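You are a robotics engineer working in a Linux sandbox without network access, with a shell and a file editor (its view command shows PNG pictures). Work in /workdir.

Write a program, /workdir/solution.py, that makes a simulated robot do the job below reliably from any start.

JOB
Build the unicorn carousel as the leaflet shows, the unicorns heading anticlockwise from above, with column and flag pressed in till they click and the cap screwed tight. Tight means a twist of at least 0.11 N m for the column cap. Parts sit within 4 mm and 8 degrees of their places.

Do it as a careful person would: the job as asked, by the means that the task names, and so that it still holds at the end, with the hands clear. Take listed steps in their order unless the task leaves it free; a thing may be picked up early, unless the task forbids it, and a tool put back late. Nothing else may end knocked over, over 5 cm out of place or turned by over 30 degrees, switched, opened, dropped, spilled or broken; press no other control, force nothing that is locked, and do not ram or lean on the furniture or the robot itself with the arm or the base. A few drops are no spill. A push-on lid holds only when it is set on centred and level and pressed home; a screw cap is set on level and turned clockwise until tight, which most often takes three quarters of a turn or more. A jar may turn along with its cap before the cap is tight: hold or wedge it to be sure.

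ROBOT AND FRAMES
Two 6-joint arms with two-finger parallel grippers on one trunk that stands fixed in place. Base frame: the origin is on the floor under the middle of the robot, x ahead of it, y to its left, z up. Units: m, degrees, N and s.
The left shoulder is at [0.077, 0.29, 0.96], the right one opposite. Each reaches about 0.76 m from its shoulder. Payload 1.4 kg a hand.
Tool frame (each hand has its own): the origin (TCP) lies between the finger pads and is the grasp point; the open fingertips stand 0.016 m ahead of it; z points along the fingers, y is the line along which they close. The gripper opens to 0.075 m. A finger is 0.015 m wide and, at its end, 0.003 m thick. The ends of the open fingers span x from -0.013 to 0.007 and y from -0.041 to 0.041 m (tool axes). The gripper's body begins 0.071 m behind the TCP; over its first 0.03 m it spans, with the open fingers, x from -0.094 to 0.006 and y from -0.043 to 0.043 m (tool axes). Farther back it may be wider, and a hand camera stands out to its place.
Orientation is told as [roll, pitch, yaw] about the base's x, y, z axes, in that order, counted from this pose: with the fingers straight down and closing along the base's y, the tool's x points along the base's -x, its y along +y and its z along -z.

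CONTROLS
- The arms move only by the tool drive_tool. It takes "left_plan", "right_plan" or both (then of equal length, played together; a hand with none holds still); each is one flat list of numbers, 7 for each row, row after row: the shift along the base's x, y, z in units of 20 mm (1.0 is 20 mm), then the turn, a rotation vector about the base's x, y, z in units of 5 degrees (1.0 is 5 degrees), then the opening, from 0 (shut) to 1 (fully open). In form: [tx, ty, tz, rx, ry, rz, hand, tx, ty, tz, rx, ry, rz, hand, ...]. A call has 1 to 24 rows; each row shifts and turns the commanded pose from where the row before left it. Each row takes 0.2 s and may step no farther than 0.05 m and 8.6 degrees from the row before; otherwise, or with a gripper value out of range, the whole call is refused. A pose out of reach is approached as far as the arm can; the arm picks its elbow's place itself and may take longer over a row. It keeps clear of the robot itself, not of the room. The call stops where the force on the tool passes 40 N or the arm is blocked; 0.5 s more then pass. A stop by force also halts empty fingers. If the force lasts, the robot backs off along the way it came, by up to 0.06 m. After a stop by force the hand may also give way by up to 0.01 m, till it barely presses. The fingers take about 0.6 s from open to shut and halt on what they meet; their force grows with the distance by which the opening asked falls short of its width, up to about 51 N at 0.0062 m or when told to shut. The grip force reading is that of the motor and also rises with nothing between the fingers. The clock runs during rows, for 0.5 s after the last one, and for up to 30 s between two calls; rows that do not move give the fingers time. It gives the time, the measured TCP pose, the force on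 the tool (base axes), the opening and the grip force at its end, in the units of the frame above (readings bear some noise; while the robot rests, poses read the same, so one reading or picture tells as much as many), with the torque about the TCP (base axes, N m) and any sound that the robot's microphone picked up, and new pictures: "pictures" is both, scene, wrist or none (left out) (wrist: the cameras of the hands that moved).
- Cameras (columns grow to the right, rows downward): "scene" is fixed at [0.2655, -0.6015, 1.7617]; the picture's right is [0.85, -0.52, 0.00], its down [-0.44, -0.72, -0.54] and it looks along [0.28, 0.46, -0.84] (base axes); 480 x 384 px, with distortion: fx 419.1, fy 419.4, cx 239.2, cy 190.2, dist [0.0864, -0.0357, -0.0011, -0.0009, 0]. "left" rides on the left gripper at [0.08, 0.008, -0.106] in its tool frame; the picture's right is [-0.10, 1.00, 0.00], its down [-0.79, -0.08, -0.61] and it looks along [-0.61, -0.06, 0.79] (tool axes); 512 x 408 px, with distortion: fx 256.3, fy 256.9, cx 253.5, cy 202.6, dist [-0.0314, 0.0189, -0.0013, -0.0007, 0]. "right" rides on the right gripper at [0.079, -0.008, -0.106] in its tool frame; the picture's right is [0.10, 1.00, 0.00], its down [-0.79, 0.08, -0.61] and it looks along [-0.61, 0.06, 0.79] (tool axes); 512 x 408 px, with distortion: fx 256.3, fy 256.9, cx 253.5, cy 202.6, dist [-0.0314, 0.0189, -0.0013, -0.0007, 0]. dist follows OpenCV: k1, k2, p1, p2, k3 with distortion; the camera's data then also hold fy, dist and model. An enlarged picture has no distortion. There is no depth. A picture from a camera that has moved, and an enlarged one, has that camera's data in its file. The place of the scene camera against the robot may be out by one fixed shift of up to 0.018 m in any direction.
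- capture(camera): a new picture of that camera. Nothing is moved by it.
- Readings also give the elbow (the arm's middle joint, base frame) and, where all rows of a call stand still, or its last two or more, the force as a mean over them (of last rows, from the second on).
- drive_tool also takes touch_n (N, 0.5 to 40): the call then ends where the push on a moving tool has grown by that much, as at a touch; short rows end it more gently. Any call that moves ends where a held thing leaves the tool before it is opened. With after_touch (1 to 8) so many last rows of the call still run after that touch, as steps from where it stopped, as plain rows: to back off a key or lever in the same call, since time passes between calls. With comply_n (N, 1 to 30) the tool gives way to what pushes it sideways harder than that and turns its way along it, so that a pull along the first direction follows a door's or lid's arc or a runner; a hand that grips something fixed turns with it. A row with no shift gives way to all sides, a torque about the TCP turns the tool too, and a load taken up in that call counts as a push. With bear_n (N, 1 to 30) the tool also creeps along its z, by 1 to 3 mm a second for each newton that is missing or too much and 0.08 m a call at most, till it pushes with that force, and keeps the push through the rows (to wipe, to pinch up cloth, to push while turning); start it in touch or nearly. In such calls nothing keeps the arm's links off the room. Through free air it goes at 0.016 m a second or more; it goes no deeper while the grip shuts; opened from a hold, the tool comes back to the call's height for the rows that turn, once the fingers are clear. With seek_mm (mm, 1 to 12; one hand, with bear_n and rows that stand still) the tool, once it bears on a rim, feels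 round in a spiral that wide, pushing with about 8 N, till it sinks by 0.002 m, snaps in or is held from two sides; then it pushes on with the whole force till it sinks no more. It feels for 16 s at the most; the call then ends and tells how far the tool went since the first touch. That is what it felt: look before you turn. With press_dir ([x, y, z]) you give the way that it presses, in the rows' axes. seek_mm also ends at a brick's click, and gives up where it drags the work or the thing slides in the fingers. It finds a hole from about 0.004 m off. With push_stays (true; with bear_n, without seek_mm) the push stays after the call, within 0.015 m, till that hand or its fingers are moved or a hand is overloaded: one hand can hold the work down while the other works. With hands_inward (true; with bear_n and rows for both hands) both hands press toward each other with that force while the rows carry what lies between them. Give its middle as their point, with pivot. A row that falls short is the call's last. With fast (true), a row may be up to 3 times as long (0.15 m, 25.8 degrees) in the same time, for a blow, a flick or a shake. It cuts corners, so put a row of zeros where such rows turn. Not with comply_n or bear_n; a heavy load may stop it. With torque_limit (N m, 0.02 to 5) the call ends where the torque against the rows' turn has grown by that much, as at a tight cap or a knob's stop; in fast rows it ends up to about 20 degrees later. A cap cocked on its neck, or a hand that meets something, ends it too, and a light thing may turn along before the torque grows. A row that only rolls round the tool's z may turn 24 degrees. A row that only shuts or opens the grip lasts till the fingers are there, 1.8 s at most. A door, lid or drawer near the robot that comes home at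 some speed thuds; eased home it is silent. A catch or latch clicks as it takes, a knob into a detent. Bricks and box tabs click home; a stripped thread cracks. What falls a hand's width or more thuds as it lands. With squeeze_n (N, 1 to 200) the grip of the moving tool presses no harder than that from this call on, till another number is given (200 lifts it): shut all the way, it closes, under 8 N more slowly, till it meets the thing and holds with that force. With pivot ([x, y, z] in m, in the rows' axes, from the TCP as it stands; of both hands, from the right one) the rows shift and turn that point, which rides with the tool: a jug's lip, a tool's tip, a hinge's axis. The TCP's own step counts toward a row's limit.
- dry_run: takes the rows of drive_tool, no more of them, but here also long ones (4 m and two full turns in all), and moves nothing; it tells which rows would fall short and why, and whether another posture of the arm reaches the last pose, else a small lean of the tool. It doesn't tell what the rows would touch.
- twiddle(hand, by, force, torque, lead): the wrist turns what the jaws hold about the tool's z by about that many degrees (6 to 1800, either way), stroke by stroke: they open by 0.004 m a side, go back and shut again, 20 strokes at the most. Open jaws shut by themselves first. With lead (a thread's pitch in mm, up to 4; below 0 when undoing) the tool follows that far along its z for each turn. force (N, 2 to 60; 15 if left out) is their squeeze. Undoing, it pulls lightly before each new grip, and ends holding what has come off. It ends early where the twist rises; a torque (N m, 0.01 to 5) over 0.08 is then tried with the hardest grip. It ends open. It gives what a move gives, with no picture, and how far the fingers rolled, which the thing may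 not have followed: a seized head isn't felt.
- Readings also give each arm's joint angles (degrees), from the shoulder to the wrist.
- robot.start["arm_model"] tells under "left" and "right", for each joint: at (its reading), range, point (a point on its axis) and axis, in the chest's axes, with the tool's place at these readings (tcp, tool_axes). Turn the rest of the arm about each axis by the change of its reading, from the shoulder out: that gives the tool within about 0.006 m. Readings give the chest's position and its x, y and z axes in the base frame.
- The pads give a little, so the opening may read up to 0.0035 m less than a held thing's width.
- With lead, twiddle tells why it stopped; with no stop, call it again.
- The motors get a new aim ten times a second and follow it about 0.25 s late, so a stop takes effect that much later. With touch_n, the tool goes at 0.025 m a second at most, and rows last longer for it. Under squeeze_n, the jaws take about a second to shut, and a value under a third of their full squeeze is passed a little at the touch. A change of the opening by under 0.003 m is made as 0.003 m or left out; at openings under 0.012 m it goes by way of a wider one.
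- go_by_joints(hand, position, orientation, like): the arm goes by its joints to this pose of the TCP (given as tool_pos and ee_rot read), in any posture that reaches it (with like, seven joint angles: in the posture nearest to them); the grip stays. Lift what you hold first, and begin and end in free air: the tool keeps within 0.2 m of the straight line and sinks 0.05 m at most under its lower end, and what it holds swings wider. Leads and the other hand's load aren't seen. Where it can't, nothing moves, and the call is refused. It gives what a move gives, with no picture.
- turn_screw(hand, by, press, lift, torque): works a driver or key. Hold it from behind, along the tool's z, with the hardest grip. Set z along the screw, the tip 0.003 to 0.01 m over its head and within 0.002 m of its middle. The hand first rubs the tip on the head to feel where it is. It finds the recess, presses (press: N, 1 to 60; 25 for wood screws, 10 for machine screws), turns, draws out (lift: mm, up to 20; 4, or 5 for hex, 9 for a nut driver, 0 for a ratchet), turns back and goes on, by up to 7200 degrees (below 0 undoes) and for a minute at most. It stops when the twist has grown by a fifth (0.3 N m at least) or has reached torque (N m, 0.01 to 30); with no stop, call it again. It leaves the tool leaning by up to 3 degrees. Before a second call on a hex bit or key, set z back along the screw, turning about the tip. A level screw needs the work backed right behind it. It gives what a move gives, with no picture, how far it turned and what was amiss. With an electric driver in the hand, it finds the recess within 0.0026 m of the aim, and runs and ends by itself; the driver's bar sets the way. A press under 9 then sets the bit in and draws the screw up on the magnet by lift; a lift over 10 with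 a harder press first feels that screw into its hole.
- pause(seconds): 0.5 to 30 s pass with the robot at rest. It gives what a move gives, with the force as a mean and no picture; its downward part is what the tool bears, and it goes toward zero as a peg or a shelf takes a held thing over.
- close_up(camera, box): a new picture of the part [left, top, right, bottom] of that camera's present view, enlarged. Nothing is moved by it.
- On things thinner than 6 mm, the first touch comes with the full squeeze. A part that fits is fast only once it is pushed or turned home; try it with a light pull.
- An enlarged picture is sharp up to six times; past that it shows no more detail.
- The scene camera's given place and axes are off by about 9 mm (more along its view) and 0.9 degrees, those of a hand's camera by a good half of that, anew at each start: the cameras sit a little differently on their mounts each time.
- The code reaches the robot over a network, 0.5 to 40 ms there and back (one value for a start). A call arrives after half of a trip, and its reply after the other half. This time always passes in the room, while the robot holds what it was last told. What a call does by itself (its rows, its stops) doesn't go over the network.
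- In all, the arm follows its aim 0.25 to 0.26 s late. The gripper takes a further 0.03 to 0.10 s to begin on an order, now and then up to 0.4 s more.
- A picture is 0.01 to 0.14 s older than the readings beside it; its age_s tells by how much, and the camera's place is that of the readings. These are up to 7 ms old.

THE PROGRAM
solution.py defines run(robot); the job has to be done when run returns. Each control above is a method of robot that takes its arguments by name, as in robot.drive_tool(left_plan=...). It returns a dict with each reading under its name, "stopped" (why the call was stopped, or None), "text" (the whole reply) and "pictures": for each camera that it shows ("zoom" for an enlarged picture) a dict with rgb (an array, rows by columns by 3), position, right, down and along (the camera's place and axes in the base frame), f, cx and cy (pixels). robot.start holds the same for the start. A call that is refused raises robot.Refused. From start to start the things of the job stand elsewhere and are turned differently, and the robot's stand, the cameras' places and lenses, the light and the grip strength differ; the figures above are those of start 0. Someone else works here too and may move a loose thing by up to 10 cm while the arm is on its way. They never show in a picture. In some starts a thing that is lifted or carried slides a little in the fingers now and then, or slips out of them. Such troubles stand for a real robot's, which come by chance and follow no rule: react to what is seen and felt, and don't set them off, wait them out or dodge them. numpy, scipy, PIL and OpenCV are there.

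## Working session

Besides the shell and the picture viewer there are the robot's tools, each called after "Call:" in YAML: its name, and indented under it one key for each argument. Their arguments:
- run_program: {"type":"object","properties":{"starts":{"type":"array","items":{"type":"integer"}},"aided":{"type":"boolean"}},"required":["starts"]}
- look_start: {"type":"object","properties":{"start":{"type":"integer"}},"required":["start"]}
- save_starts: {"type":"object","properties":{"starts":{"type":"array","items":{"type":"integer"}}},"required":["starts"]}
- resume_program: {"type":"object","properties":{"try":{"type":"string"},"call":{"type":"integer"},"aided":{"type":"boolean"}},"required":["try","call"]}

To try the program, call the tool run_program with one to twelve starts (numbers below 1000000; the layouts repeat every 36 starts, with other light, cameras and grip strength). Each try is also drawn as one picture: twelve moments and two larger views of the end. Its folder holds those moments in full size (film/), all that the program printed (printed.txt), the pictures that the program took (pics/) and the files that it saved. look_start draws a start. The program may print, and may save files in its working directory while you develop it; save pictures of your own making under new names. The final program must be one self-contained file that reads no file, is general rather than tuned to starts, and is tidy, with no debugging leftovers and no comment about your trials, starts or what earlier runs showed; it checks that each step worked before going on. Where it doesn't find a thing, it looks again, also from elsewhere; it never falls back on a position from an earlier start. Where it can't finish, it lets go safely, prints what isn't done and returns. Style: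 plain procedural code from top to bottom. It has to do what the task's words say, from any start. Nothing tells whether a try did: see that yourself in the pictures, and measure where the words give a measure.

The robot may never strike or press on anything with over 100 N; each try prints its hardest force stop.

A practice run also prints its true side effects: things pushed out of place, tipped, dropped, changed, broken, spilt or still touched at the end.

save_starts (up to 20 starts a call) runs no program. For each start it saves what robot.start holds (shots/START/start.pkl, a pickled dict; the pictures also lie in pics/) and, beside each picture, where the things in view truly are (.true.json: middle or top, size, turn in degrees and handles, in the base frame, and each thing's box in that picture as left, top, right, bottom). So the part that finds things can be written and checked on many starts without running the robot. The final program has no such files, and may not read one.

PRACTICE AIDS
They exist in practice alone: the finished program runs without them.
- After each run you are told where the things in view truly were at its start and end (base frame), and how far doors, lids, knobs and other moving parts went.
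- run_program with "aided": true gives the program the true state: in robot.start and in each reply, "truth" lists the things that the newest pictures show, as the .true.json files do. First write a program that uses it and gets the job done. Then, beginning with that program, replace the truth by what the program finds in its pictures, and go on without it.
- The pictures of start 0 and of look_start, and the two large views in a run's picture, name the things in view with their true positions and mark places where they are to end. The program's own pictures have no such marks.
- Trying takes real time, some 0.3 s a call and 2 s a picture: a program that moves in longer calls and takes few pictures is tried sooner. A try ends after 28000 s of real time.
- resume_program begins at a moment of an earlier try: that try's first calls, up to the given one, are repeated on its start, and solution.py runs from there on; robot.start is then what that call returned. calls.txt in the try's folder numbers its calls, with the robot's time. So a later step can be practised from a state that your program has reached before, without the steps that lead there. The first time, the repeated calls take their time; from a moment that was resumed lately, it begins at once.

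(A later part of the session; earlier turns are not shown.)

```bash
cd /workdir; ls; wc -l src/*; cat dev/debug.py
```

```text
build.py
dev
lg
mont.py
pics
py
runs
shots
solution.py
src
start0
   108 src/10_poses.py
   116 src/20_arm.py
   178 src/30_motion.py
   110 src/40_shapes.py
   157 src/45_parts.py
   164 src/50_room.py
   305 src/60_vision.py
   157 src/65_views.py
   333 src/70_search.py
   256 src/75_plans.py
   509 src/80_handling.py
   179 src/85_turning.py
   262 src/90_steps.py
    43 src/99_run.py
  2877 total
import pickle as _pk, time as _tm, os as _os
np.set_printoptions(precision=2,suppress=True,linewidth=170)
_DBG={'calls':0,'pics':[],'t0':_tm.time()}
def say(*a):
    with open('log.txt','a') as f: print(f"[{_DBG['calls']}|{WORLD.get('reply',{}).get('clock',0):.0f}]",*a,file=f)
def trace(arm,plan,reply):
    _DBG['calls']+=1
    if [l for l in reply['text'].splitlines() if not l.startswith(('left_','right_','chest','clock','stops so')) and 'allow a turn' not in l]: say('EVENT',arm['side'],[l for l in reply['text'].splitlines() if not l.startswith(('left_','right_','chest','clock','stops so')) and 'allow a turn' not in l])
def mm(v): return np.round(np.asarray(v)*1e3,1)
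def dg(v): return np.round(np.asarray(v)/DEG,2)
def md(v): return f'{mm(v[:3])}{dg(v[3:])}'
def keep(name,obj): _pk.dump(obj,open(name+'.pkl','wb'))
def load(path): return _pk.load(open(path,'rb'))
def slim(p): return {**{k:p[k] for k in ('rgb','f','centre','hands')},'pose':p['pose'].copy(),'side':p['arm']['side'] if 'arm' in p else p['side'],'n':p.get('n',-1),'scale':p.get('scale',p['f']/.4)}
def fat(p):
    p=dict(p);p['smooth']=cv2.GaussianBlur(p['rgb'].astype(np.float32),(0,0),.8);p['pose']=p['pose'].copy();p.setdefault('scale',p['f']/.4)
    for a in WORLD['arms']:
        if a['side']==p['side']: p['arm']=a
    return p
def snapped(p,told):
    _DBG['calls']+=1;p['n']=_DBG['calls'];a=p['arm']
    p['drift']=difference(standing(told['position'],told['along'],told['right']),tool_pose(a['stand'],a['read'])@a['given mount'])
    if _DBG.get('keep'): _DBG['pics'].append(dict(slim(p),tag=_DBG.get('tag')))
def overlay(p,things,z=1.5,text=''):
    im=cv2.resize(p['rgb'],None,fx=z,fy=z,interpolation=cv2.INTER_CUBIC)
    for k,t in enumerate(things):
        for x in drawn(p,t)[1]: cv2.circle(im,tuple(np.round(((x+.5)*z-.5)*16).astype(int).tolist()),13,[(255,255,0),(0,255,0),(0,255,255),(255,0,0)][k%4],-1,cv2.LINE_AA,4)
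    im=np.ascontiguousarray(im[::-1,::-1]);cv2.putText(im,text,(4,16),0,.5,(255,255,0),1,cv2.LINE_AA)
    return im
def fitted(pictures,ts,cues):
    _DBG['cues']=cues
    if _DBG.get('draw'):
        _os.makedirs('fit',exist_ok=True)
        for i,p in enumerate(pictures):
            cv2.imwrite(f"fit/{p.get('n',0):04d}.jpg",overlay(p,ts,1,f"{p.get('n')} "+' '.join(f"{t['kind'][:3]}{t['match'][i]*100:.0f}" for t in ts))[:,:,::-1])
def grid(ims,cols=3,scale=1,out='/tmp/a.png'):
    ims=[cv2.resize(np.ascontiguousarray(i),None,fx=scale,fy=scale,interpolation=cv2.INTER_CUBIC if scale>1 else cv2.INTER_AREA) for i in ims]
    h=max(i.shape[0] for i in ims);w=max(i.shape[1] for i in ims);M=np.zeros(((len(ims)+cols-1)//cols*h,cols*w,3),np.uint8)
    for k,i in enumerate(ims): M[k//cols*h:k//cols*h+i.shape[0],k%cols*w:k%cols*w+i.shape[1]]=i
    cv2.imwrite(out,M[:,:,::-1])
def begin(robot):
    WORLD['robot']=robot;WORLD['arms']=[new_arm('left',1,robot.start),new_arm('right',-1,robot.start)];take_readings(robot.start)
def save_world(name):
    shapes=bare();keep(name,dict(arms=WORLD['arms'],things=WORLD['things'],extra={k:v for k,v in WORLD.items() if k not in ('robot','arms','things','reply','tiles','calibration')}));say('saved',name)
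    for t,s in zip(WORLD['things'],shapes): t['shape']=s
def load_world(path,robot=None):
    D=load(path);WORLD.update(D['extra']);WORLD['arms']=D['arms'];WORLD['things']=D['things']
    if things_of('room'):
        things_of('room')[0]['kind']='stand';new_thing('walls',shift(*things_of('base')[0]['pose'][:2,3],TABLE))
    for t in D['things']: t['shape']=SHAPES[t['kind']];t.setdefault('lean',np.eye(4));t.setdefault('squash',np.eye(4))
    things_of('base')[0].setdefault('home',shift(*things_of('base')[0]['pose'][:2,3],TABLE))
    if robot: WORLD['robot']=robot;take_readings(robot.start)
    return D
def bare():
    shapes=[t.pop('shape') for t in WORLD['things']]
    return shapes
def looked(pictures,arm,thing,spread,span):
    if not _DBG.get('looks'): return
    _os.makedirs('looks',exist_ok=True);shapes=bare()
    P=[dict(slim(p),rgb=cv2.imencode('.jpg',p['rgb'],[cv2.IMWRITE_JPEG_QUALITY,97])[1]) for p in pictures]
    keep(f"looks/{_DBG['calls']:04d}",dict(arms=WORLD['arms'],things=WORLD['things'],extra=dict(built=WORLD.get('built',[])),args=(P,arm,thing,spread,span)))
    for t,s in zip(WORLD['things'],shapes): t['shape']=s
def load_look(path):
    P,arm,thing,spread,span=load_world(path)['args']
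    return [fat(dict(p,rgb=cv2.imdecode(p['rgb'],1))) for p in P],arm,thing,spread,span
def tell(tag,arm=None,names=('roof flag','column cap','striped column','carousel deck','carousel base')):
    T=WORLD['robot'].capture(camera='scene');_DBG['calls']+=1;L=T.get('truth')
    if L is None: return
    L=L['things'] if isinstance(L,dict) else L
    d={t['name']:t for t in L}
    say(tag,*[f"{n[-4:]} {np.round(np.array(d[n]['centre'])*1000).astype(int)} {d[n]['yaw']} t{d[n].get('tilt')}" for n in names if n in d])
def resumed(robot):
    if 'from' not in _DBG: return 0
    load_world('/workdir/runs/'+_DBG['from'][0]+'.pkl',robot);_DBG.get('fix',lambda:0)()
    return _DBG['from'][1]
_DBG['save']=1;_DBG['draw']=1
```

```bash
cd /workdir; cat src/10_poses.py src/20_arm.py src/30_motion.py
```

```text
"""Build the unicorn carousel with two soft arms and their hand cameras.

The arms are first calibrated on the carousel's base. Every part is found by its colour and then
located by fitting its outline. Grasps and paths are sampled and checked against a model of the
table. While one hand brings a part to its place the other one watches, so that each fit is
aimed from two views. Poses are 4 x 4 matrices in the base frame; the tables of shapes are in mm.
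"""
import itertools
import re
from collections import namedtuple

import cv2
import numpy as np
from numpy.linalg import inv, norm
from scipy.optimize import least_squares
from scipy.spatial.transform import Rotation

MM = 0.001
DEG = np.pi / 180
TABLE = 0.74
UP = np.array([0.0, 0.0, 1.0])
X, Y, Z = 0, 1, 2
RANDOM = np.random.default_rng(0)
WORLD = {"robot": None, "arms": [], "things": [], "built": [], "clicked": False,
         "middle": np.array([0.48, 0.0])}


class Trouble(Exception):
    """A step did not work out; it may be tried again."""


class Stopped(Trouble):
    """The robot ended a move early."""


# ---------------------------------------------------------------------------------------- poses

def shift(x=0.0, y=0.0, z=0.0):
    """Translations; like the other pose functions it takes arrays, too."""
    offset = np.stack(np.broadcast_arrays(x, y, z), -1)
    pose = np.tile(np.eye(4), offset.shape[:-1] + (1, 1))
    pose[..., :3, 3] = offset
    return pose


def turn(axis, angle):
    pose = shift(np.zeros_like(angle))
    i, j = (axis + 1) % 3, (axis + 2) % 3
    pose[..., i, i] = pose[..., j, j] = np.cos(angle)
    pose[..., j, i] = np.sin(angle)
    pose[..., i, j] = -np.sin(angle)
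    return pose


def twist(vector):
    """The pose for a translation and a rotation vector."""
    pose = shift(*vector[:3])
    pose[:3, :3] = Rotation.from_rotvec(vector[3:]).as_matrix()
    return pose


def difference(pose, origin):
    """Translation and rotation vector from origin to pose, in the base frame's axes."""
    spin = pose[..., :3, :3] @ np.swapaxes(origin[..., :3, :3], -1, -2)
    return np.concatenate([pose[..., :3, 3] - origin[..., :3, 3],
                           Rotation.from_matrix(spin).as_rotvec()], -1)


def nudged(pose, step):
    """The pose moved by a step as difference() tells it."""
    moved = twist(step) @ pose
    moved[:3, 3] = pose[:3, 3] + step[:3]
    return moved


def carry(pose, points):
    return np.asarray(points) @ np.swapaxes(pose[..., :3, :3], -1, -2) + (
        pose[..., :3, 3] if np.ndim(points) == 1 else pose[..., None, :3, 3])


def unit(vectors):
    return vectors / (norm(vectors, axis=-1, keepdims=True) + 1e-12)


def standing(point, axis=UP, front=(1.0, 0.01, 0.02)):
    """The pose at point with its z along axis and its x as near to front as can be."""
    axis = unit(np.asarray(axis, float))
    side = unit(np.cross(axis, front))
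    pose = shift(*point)
    pose[:3, :3] = np.c_[np.cross(side, axis), side, axis]
    return pose


def bearing(vector):
    return np.arctan2(vector[..., 1], vector[..., 0])


def wrapped(angle, period=2 * np.pi):
    return (angle + period / 2) % period - period / 2


def lean(pose, axis=UP):
    return np.arccos(np.clip(pose[..., :3, 2] @ axis, -1, 1))


def hand_pose(heading, tilt):
    """Fingers down, then tipped forward along the heading; the camera is on the near side."""
    return turn(Z, heading) @ turn(Y, np.pi - tilt)
# ------------------------------------------------------------------------------------ arm model

JOINT_AXES = (Z, Y, Y, Y, X, Z)
JOINT_STEPS = [shift(*step) for step in [
    (0, 0, 0), (0.02, 0, 0), (0, 0, 0.264), (-0.06, 0, 0.245), (0, 0, 0.074), (0, 0, 0)]]
TOOL_STEP = np.array([0.044, 0.0, 0.1663])
LOWEST = np.array([-143, -80, 26, -83, -83, -113]) * DEG
HIGHEST = np.array([143, 112, 165, 83, 83, 113]) * DEG
RESERVE = 4.6 * DEG                                                 # left beyond these ranges
LINK_MASSES = [(1, 1.4, (0, 0, 0.13)), (2, 1.0, (-0.05, 0, 0.12)), (3, 0.45, (0, 0, 0.05)),
               (4, 0.35, (0, 0, 0.02)), (5, 0.65, (0, 0, 0.07))]
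STIFFNESS = np.array([80, 80, 80, 20, 10, 10])                      # N m per radian
FRICTION = np.array([0.35, 1.1, 0.7, 0.75, 0.5, 0.55]) * DEG        # lag behind the command
SCATTER = np.array([0.1, 0.18, 0.16, 0.15, 0.16, 0.15]) * DEG       # of where a joint stops
SAG = np.array([0, 0.05, 0, 0.35, 0.9, 0]) * DEG                    # per N m, unseen by the motors
PLAY = np.array([0.16, 0.05, 0.03, 0.04, 0.08, 0.07]) * DEG
JAW = 0.075


def link_frames(root, joints):
    """The frames of the six links and of the tool."""
    frames = [root]
    for i, axis in enumerate(JOINT_AXES):
        frames.append(frames[-1] @ JOINT_STEPS[i] @ turn(axis, joints[..., i]))
    return np.stack(frames[1:] + [frames[-1] @ shift(*TOOL_STEP)], -3)


def tool_pose(root, joints):
    return link_frames(root, joints)[..., 6, :, :]


def solve_joints(root, tool):
    """Joint angles for tool poses; NaN where they are out of reach."""
    wrist = inv(root) @ tool @ shift(*-TOOL_STEP)
    swing = bearing(wrist[..., :3, 3])
    flat = turn(Z, -swing) @ wrist
    pitch = wrapped(np.arctan2(flat[..., 0, 2], flat[..., 2, 2]) - np.pi / 2) + np.pi / 2
    out = flat[..., 0, 3] - 0.02 - 0.074 * np.sin(pitch)
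    high = flat[..., 2, 3] - 0.074 * np.cos(pitch)
    upper, fore = 0.264, np.hypot(0.06, 0.245)
    cosine = (out ** 2 + high ** 2 - upper ** 2 - fore ** 2) / (2 * upper * fore)
    bend = np.arccos(np.where(abs(cosine) <= 1, cosine, np.nan))
    shoulder = np.arctan2(out, high) - np.arctan2(fore * np.sin(bend), upper + fore * cosine)
    elbow = bend + np.arctan2(0.06, 0.245)
    return np.stack([swing, shoulder, elbow, pitch - shoulder - elbow,
                     np.arcsin(np.clip(-flat[..., 1, 2], -1, 1)),
                     np.arctan2(flat[..., 1, 0], flat[..., 1, 1])], -1)


def leeway(joints):
    """How far the joints are from the ends of their ranges; negative if out of reach."""
    return np.nan_to_num(np.minimum(joints - LOWEST, HIGHEST - joints), nan=-1).min(-1)


def jacobian(frames, point):
    """How a point that rides on the tool shifts and turns with each joint."""
    axes = np.stack([frames[..., i, :3, axis] for i, axis in enumerate(JOINT_AXES)], -2)
    shifts = np.cross(axes, point[..., None, :] - frames[..., :6, :3, 3])
    return np.swapaxes(np.concatenate([shifts, axes], -1), -1, -2)


def weight_torques(joints):
    frames = link_frames(np.eye(4), joints)
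    return sum(-9.81 * mass * jacobian(frames, carry(frames[..., link, :, :], centre))[..., 2, :]
               * (np.arange(6) <= link) for link, mass, centre in LINK_MASSES)


def bent(arm, joints):
    """By how much the links stand off from what the motors read."""
    return arm["offset"] + arm["sag"] * weight_torques(joints)


def posture(arm):
    return arm["read"] + bent(arm, arm["read"]) - arm["play"] * arm["slack"]


def tool_now(arm):
    return tool_pose(arm["root"], posture(arm))


def other(arm):
    return next(one for one in WORLD["arms"] if one is not arm)


def read_tool(reply, side):
    pose = shift(*reply[side + "_tool_pos"])
    pose[:3, :3] = Rotation.from_euler("xyz", reply[side + "_ee_rot"], degrees=True).as_matrix()
    return pose @ turn(Y, np.pi)


def read_joints(arm, reply):
    """The motors' angles, refined by the tool pose, which is told with more digits."""
    told, flip = np.array(reply[arm["side"] + "_joint angles"]), -arm["sign"]
    joints = np.array([flip * told[0], told[1], told[3], told[4],
                       flip * (told[5] - 90), flip * told[6]]) * DEG
    frames = link_frames(arm["stand"], joints)
    scale = np.repeat([0.1 * MM, 0.1 * DEG, 0.1 * DEG, 0.1 * DEG], 3)
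    matrix = np.r_[jacobian(frames, frames[6, :3, 3]), np.eye(6)] / scale[:, None]
    error = np.r_[difference(read_tool(reply, arm["side"]), frames[6]), np.zeros(6)] / scale
    return joints + np.linalg.lstsq(matrix, error, rcond=None)[0]


def new_arm(side, sign, start):
    picture = start["pictures"][side]
    camera = standing(picture["position"], picture["along"], picture["right"])
    mount = inv(read_tool(start, side)) @ camera
    stand = shift(0.06, 0.3 * sign, 0.96)
    arm = {"side": side, "sign": sign, "stand": stand, "root": stand, "mount": mount,
           "given mount": mount, "offset": np.zeros(6), "sag": SAG, "play": PLAY,
           "slack": np.zeros(6), "lag": np.array([-FRICTION, FRICTION]), "opening": JAW,
           "width": JAW, "held": None, "grip": np.eye(4), "grey": np.full(3, 125, np.float32),
           "lens": {key: picture[key] for key in ("f", "cx", "cy")},
           "size": np.array(picture["rgb"].shape[1::-1])}
    arm["read"] = read_joints(arm, start)
    arm["command"] = arm["read"].copy()
    return arm
# --------------------------------------------------------------------------------------- motion

def take_readings(reply):
    for arm in WORLD["arms"]:
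        joints = read_joints(arm, reply)
        arm["slack"] = np.clip(arm["slack"] + (joints - arm["read"]) / arm["play"], -1, 1)
        arm["read"] = joints
        arm["width"] = reply[arm["side"] + "_grip_width"]
        arm["wrench"] = np.r_[reply[arm["side"] + "_force"], reply[arm["side"] + "_moment"]]
        if arm["held"]:
            arm["held"].update(pose=tool_now(arm) @ arm["grip"], squash=squash_in(arm))
    for sound in re.findall(r"\b(snap|pop)\b", reply.get("text", "")):
        WORLD["clicked"] = sound == "snap"
    WORLD["reply"] = reply  #D


def squash_in(arm):
    """How the jaws press a thin-walled part out of shape, in its own frame."""
    thing = arm["held"]
    narrow = (arm["width"] / MM + 0.8) / HOLDS[thing["kind"]][0] if thing["kind"] in THIN else 1
    narrow = np.clip(narrow, 0.7, 1)
    frame = standing(thing["shape"]["middle"], arm["grip"][1, :3], UP + 0.01)
    return frame @ np.diag([narrow ** -0.28, narrow ** -0.28, narrow, 1]) @ inv(frame)


def drive(arm, commands, **options):
    """Send joint commands, a row or more for each, and give the wrist time to come to rest."""
    if np.isnan(commands).any():
        raise Trouble(f"a place is out of the {arm['side']} arm's reach")
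    joints = [arm["command"]]
    for command in np.clip([*commands, commands[-1], commands[-1]], LOWEST - RESERVE, HIGHEST + RESERVE):
        step = difference(*tool_pose(arm["stand"], np.array([command, joints[-1]])))
        count = int(max(norm(step[:3]) / 0.04, norm(step[3:]) / (7 * DEG),
                        abs(command - joints[-1]).max() / (9 * DEG))) + 1
        joints.extend(np.linspace(joints[-1], command, count + 1)[1:])
    poses = tool_pose(arm["stand"], np.array(joints))
    steps = difference(poses[1:], poses[:-1]) / np.repeat([0.02, 5 * DEG], 3)
    rows = np.c_[steps, np.full(len(steps), arm["opening"] / JAW)]
    for first in range(0, len(rows), 24):
        plan = rows[first:first + 24]
        reply = WORLD["robot"].drive_tool(**{arm["side"] + "_plan": plan.ravel().tolist()},
                                          **options)
        arm["command"] = joints[first + len(plan)]
        take_readings(reply)
        trace(arm, plan, reply)  #D
        if reply["stopped"]:
            for one in WORLD["arms"]:
                one["command"] = one["read"].copy()
            raise Stopped(f"the {arm['side']} arm was stopped")
        if "out of reach" in reply["text"]:
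            command_anew(arm, reply)
            raise Trouble(f"the {arm['side']} arm fell short")


def command_anew(arm, reply):
    """Make the commanded pose, which is not known after a row that fell short, the measured one."""
    arm["command"] = arm["read"].copy()
    try:
        take_readings(WORLD["robot"].go_by_joints(
            hand=arm["side"], position=reply[arm["side"] + "_tool_pos"],
            orientation=reply[arm["side"] + "_ee_rot"], like=reply[arm["side"] + "_joint angles"]))
    except WORLD["robot"].Refused:
        say("go_by_joints refused")  #D
        pass


def lag_for(arm, way):
    """How far the command has to lead joints that move this way (+1 or -1), or rest (0)."""
    return arm["lag"].mean(0) + way * (arm["lag"][1] - arm["lag"][0]) / 2


def give_for(arm, joints, point, force, torque=(0, 0, 0)):
    """How far the command has to lead the joints to put a force on a point of the tool."""
    frames = link_frames(arm["root"], joints)
    torques = np.r_[force, torque] @ jacobian(frames, carry(frames[..., 6, :, :], point))
    return torques * (1 / STIFFNESS + arm["sag"])


def load_for(arm, joints):
    weight = WEIGHTS.get(arm["held"]["kind"], 0) if arm["held"] else 0
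    return give_for(arm, joints, np.zeros(3), weight * UP) if weight else 0


def command_for(arm, joints, way):
    return joints - bent(arm, joints) + arm["play"] * way + lag_for(arm, way) + load_for(arm, joints)


def learn_lag(arm, way):
    """Update the lags of the joints that have just come to rest after moving this way."""
    lag = arm["command"] - arm["read"] - load_for(arm, posture(arm))
    error = np.clip(lag - lag_for(arm, way), -DEG, DEG) * abs(way)
    _DBG.setdefault("lags", []).append((arm["side"], arm["read"], way, lag, bool(arm["held"])))  #D
    arm["lag"] += error * np.array([0.35 - 0.15 * way, 0.35 + 0.15 * way])


def ways_along(path):
    """Which way each joint has last moved, at each of a path's postures after the first."""
    anchor, ways = path[0], [np.zeros(6)]
    for joints in path[1:]:
        moving = abs(joints - anchor) > 0.2 * DEG
        ways.append(np.where(moving, np.sign(joints - anchor), ways[-1]))
        anchor = np.where(moving, joints, anchor)
    return ways[1:]


def follow(arm, path, pace=0.035, learn=True):
    """Move through the postures of a path, gently at both ends; pace is the longest row."""
    path = np.vstack([posture(arm), path])
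    if np.isnan(path).any():
        raise Trouble(f"a way is out of the {arm['side']} arm's reach")
    hops = difference(*[tool_pose(arm["root"], ends) for ends in (path[1:], path[:-1])])
    lengths = np.maximum(norm(hops[:, :3], axis=1), 0.3 * abs(np.diff(path, axis=0)).max(1))
    marks = np.r_[0, np.cumsum(lengths + 1e-9)]
    count = int(marks[-1] / pace) + 3
    speed = np.minimum(np.minimum(np.arange(count) + 0.8, np.arange(count)[::-1] + 0.4), 2)
    where = np.cumsum(speed) / speed.sum() * marks[-1]
    rows = np.stack([np.interp(where, marks, column) for column in path.T], 1)
    ways = ways_along([path[0], *rows])
    drive(arm, [command_for(arm, row, way) for row, way in zip(rows, ways)])
    if learn:
        learn_lag(arm, ways[-1] * (ways[-1] * (path[-1] - rows[len(rows) // 2]) > 0.7 * DEG))


def line(arm, start, end):
    """The postures along a straight line between two tool poses."""
    step = difference(end, start)
    count = int(max(norm(step[:3]) / 0.01, norm(step[3:]) / (4 * DEG))) + 2
    poses = np.array([nudged(start, step * part) for part in np.linspace(0, 1, count)])
    joints = solve_joints(arm["root"], poses)
    if leeway(joints).min() < -3.5 * DEG:
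        raise Trouble("a straight move is out of reach")
    return joints


def glide(arm, goal, pace=0.012, learn=True):
    follow(arm, line(arm, tool_now(arm), goal)[1:], pace, learn)


def settle(arm, goal, point, tolerance, tries=8):
    """Bring a point that rides on the tool precisely to where the goal pose puts it.

    Sticking joints cannot make small steps and stop with some scatter. So as few joints as
    will do are moved, each from a little way off, until the readings are within the tolerance
    (three shifts and three turns in the base frame's axes).
    """
    for _ in range(tries):
        joints = posture(arm)
        frames = link_frames(arm["root"], joints)
        here = frames[6] @ shift(*point)
        error = difference(goal @ shift(*point), here) / tolerance
        if abs(error).max() < 1:
            return
        effect = jacobian(frames, here[:3, 3])
        scaled = effect / np.asarray(tolerance)[:, None]
        options = []
        for chosen in np.array(list(itertools.product((0, 1), repeat=6))[1:]):
            part = scaled * chosen
            change = np.linalg.solve(part.T @ part + np.eye(6) / (4 * DEG) ** 2, part.T @ error)
            cost = norm(error - part @ change) ** 2 + norm(part * SCATTER) ** 2
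            options.append((cost, change, chosen))
        _, change, chosen = min(options, key=lambda option: option[0])
        short = abs(change) < 0.6 * DEG
        rising = short & (abs(effect[2]) > 0.1)
        way = np.where(rising, -np.sign(effect[2]), np.sign(change)) * chosen
        end = command_for(arm, joints + change, way)
        start = np.where(short, command_for(arm, joints + change - way * 0.7 * DEG, -way),
                         command_for(arm, joints, way))
        start = np.where(chosen, start, end)
        drive(arm, [start] * (1 + short[chosen > 0].any())
              + [start + (end - start) * part for part in (0.45, 0.75, 0.92, 1)])
        if _DBG.get("settle"): say("    e", md(error * tolerance), "want", dg(change), "miss", dg(posture(arm) - joints - change), "lag", dg(arm["command"] - arm["read"]))  #D
        arm["slack"] = np.where(chosen, way, arm["slack"])
        learn_lag(arm, way)


def set_jaws(arm, opening, **options):
    arm["opening"] = float(np.clip(opening, 0, JAW))
    drive(arm, [arm["command"]], **options)
```

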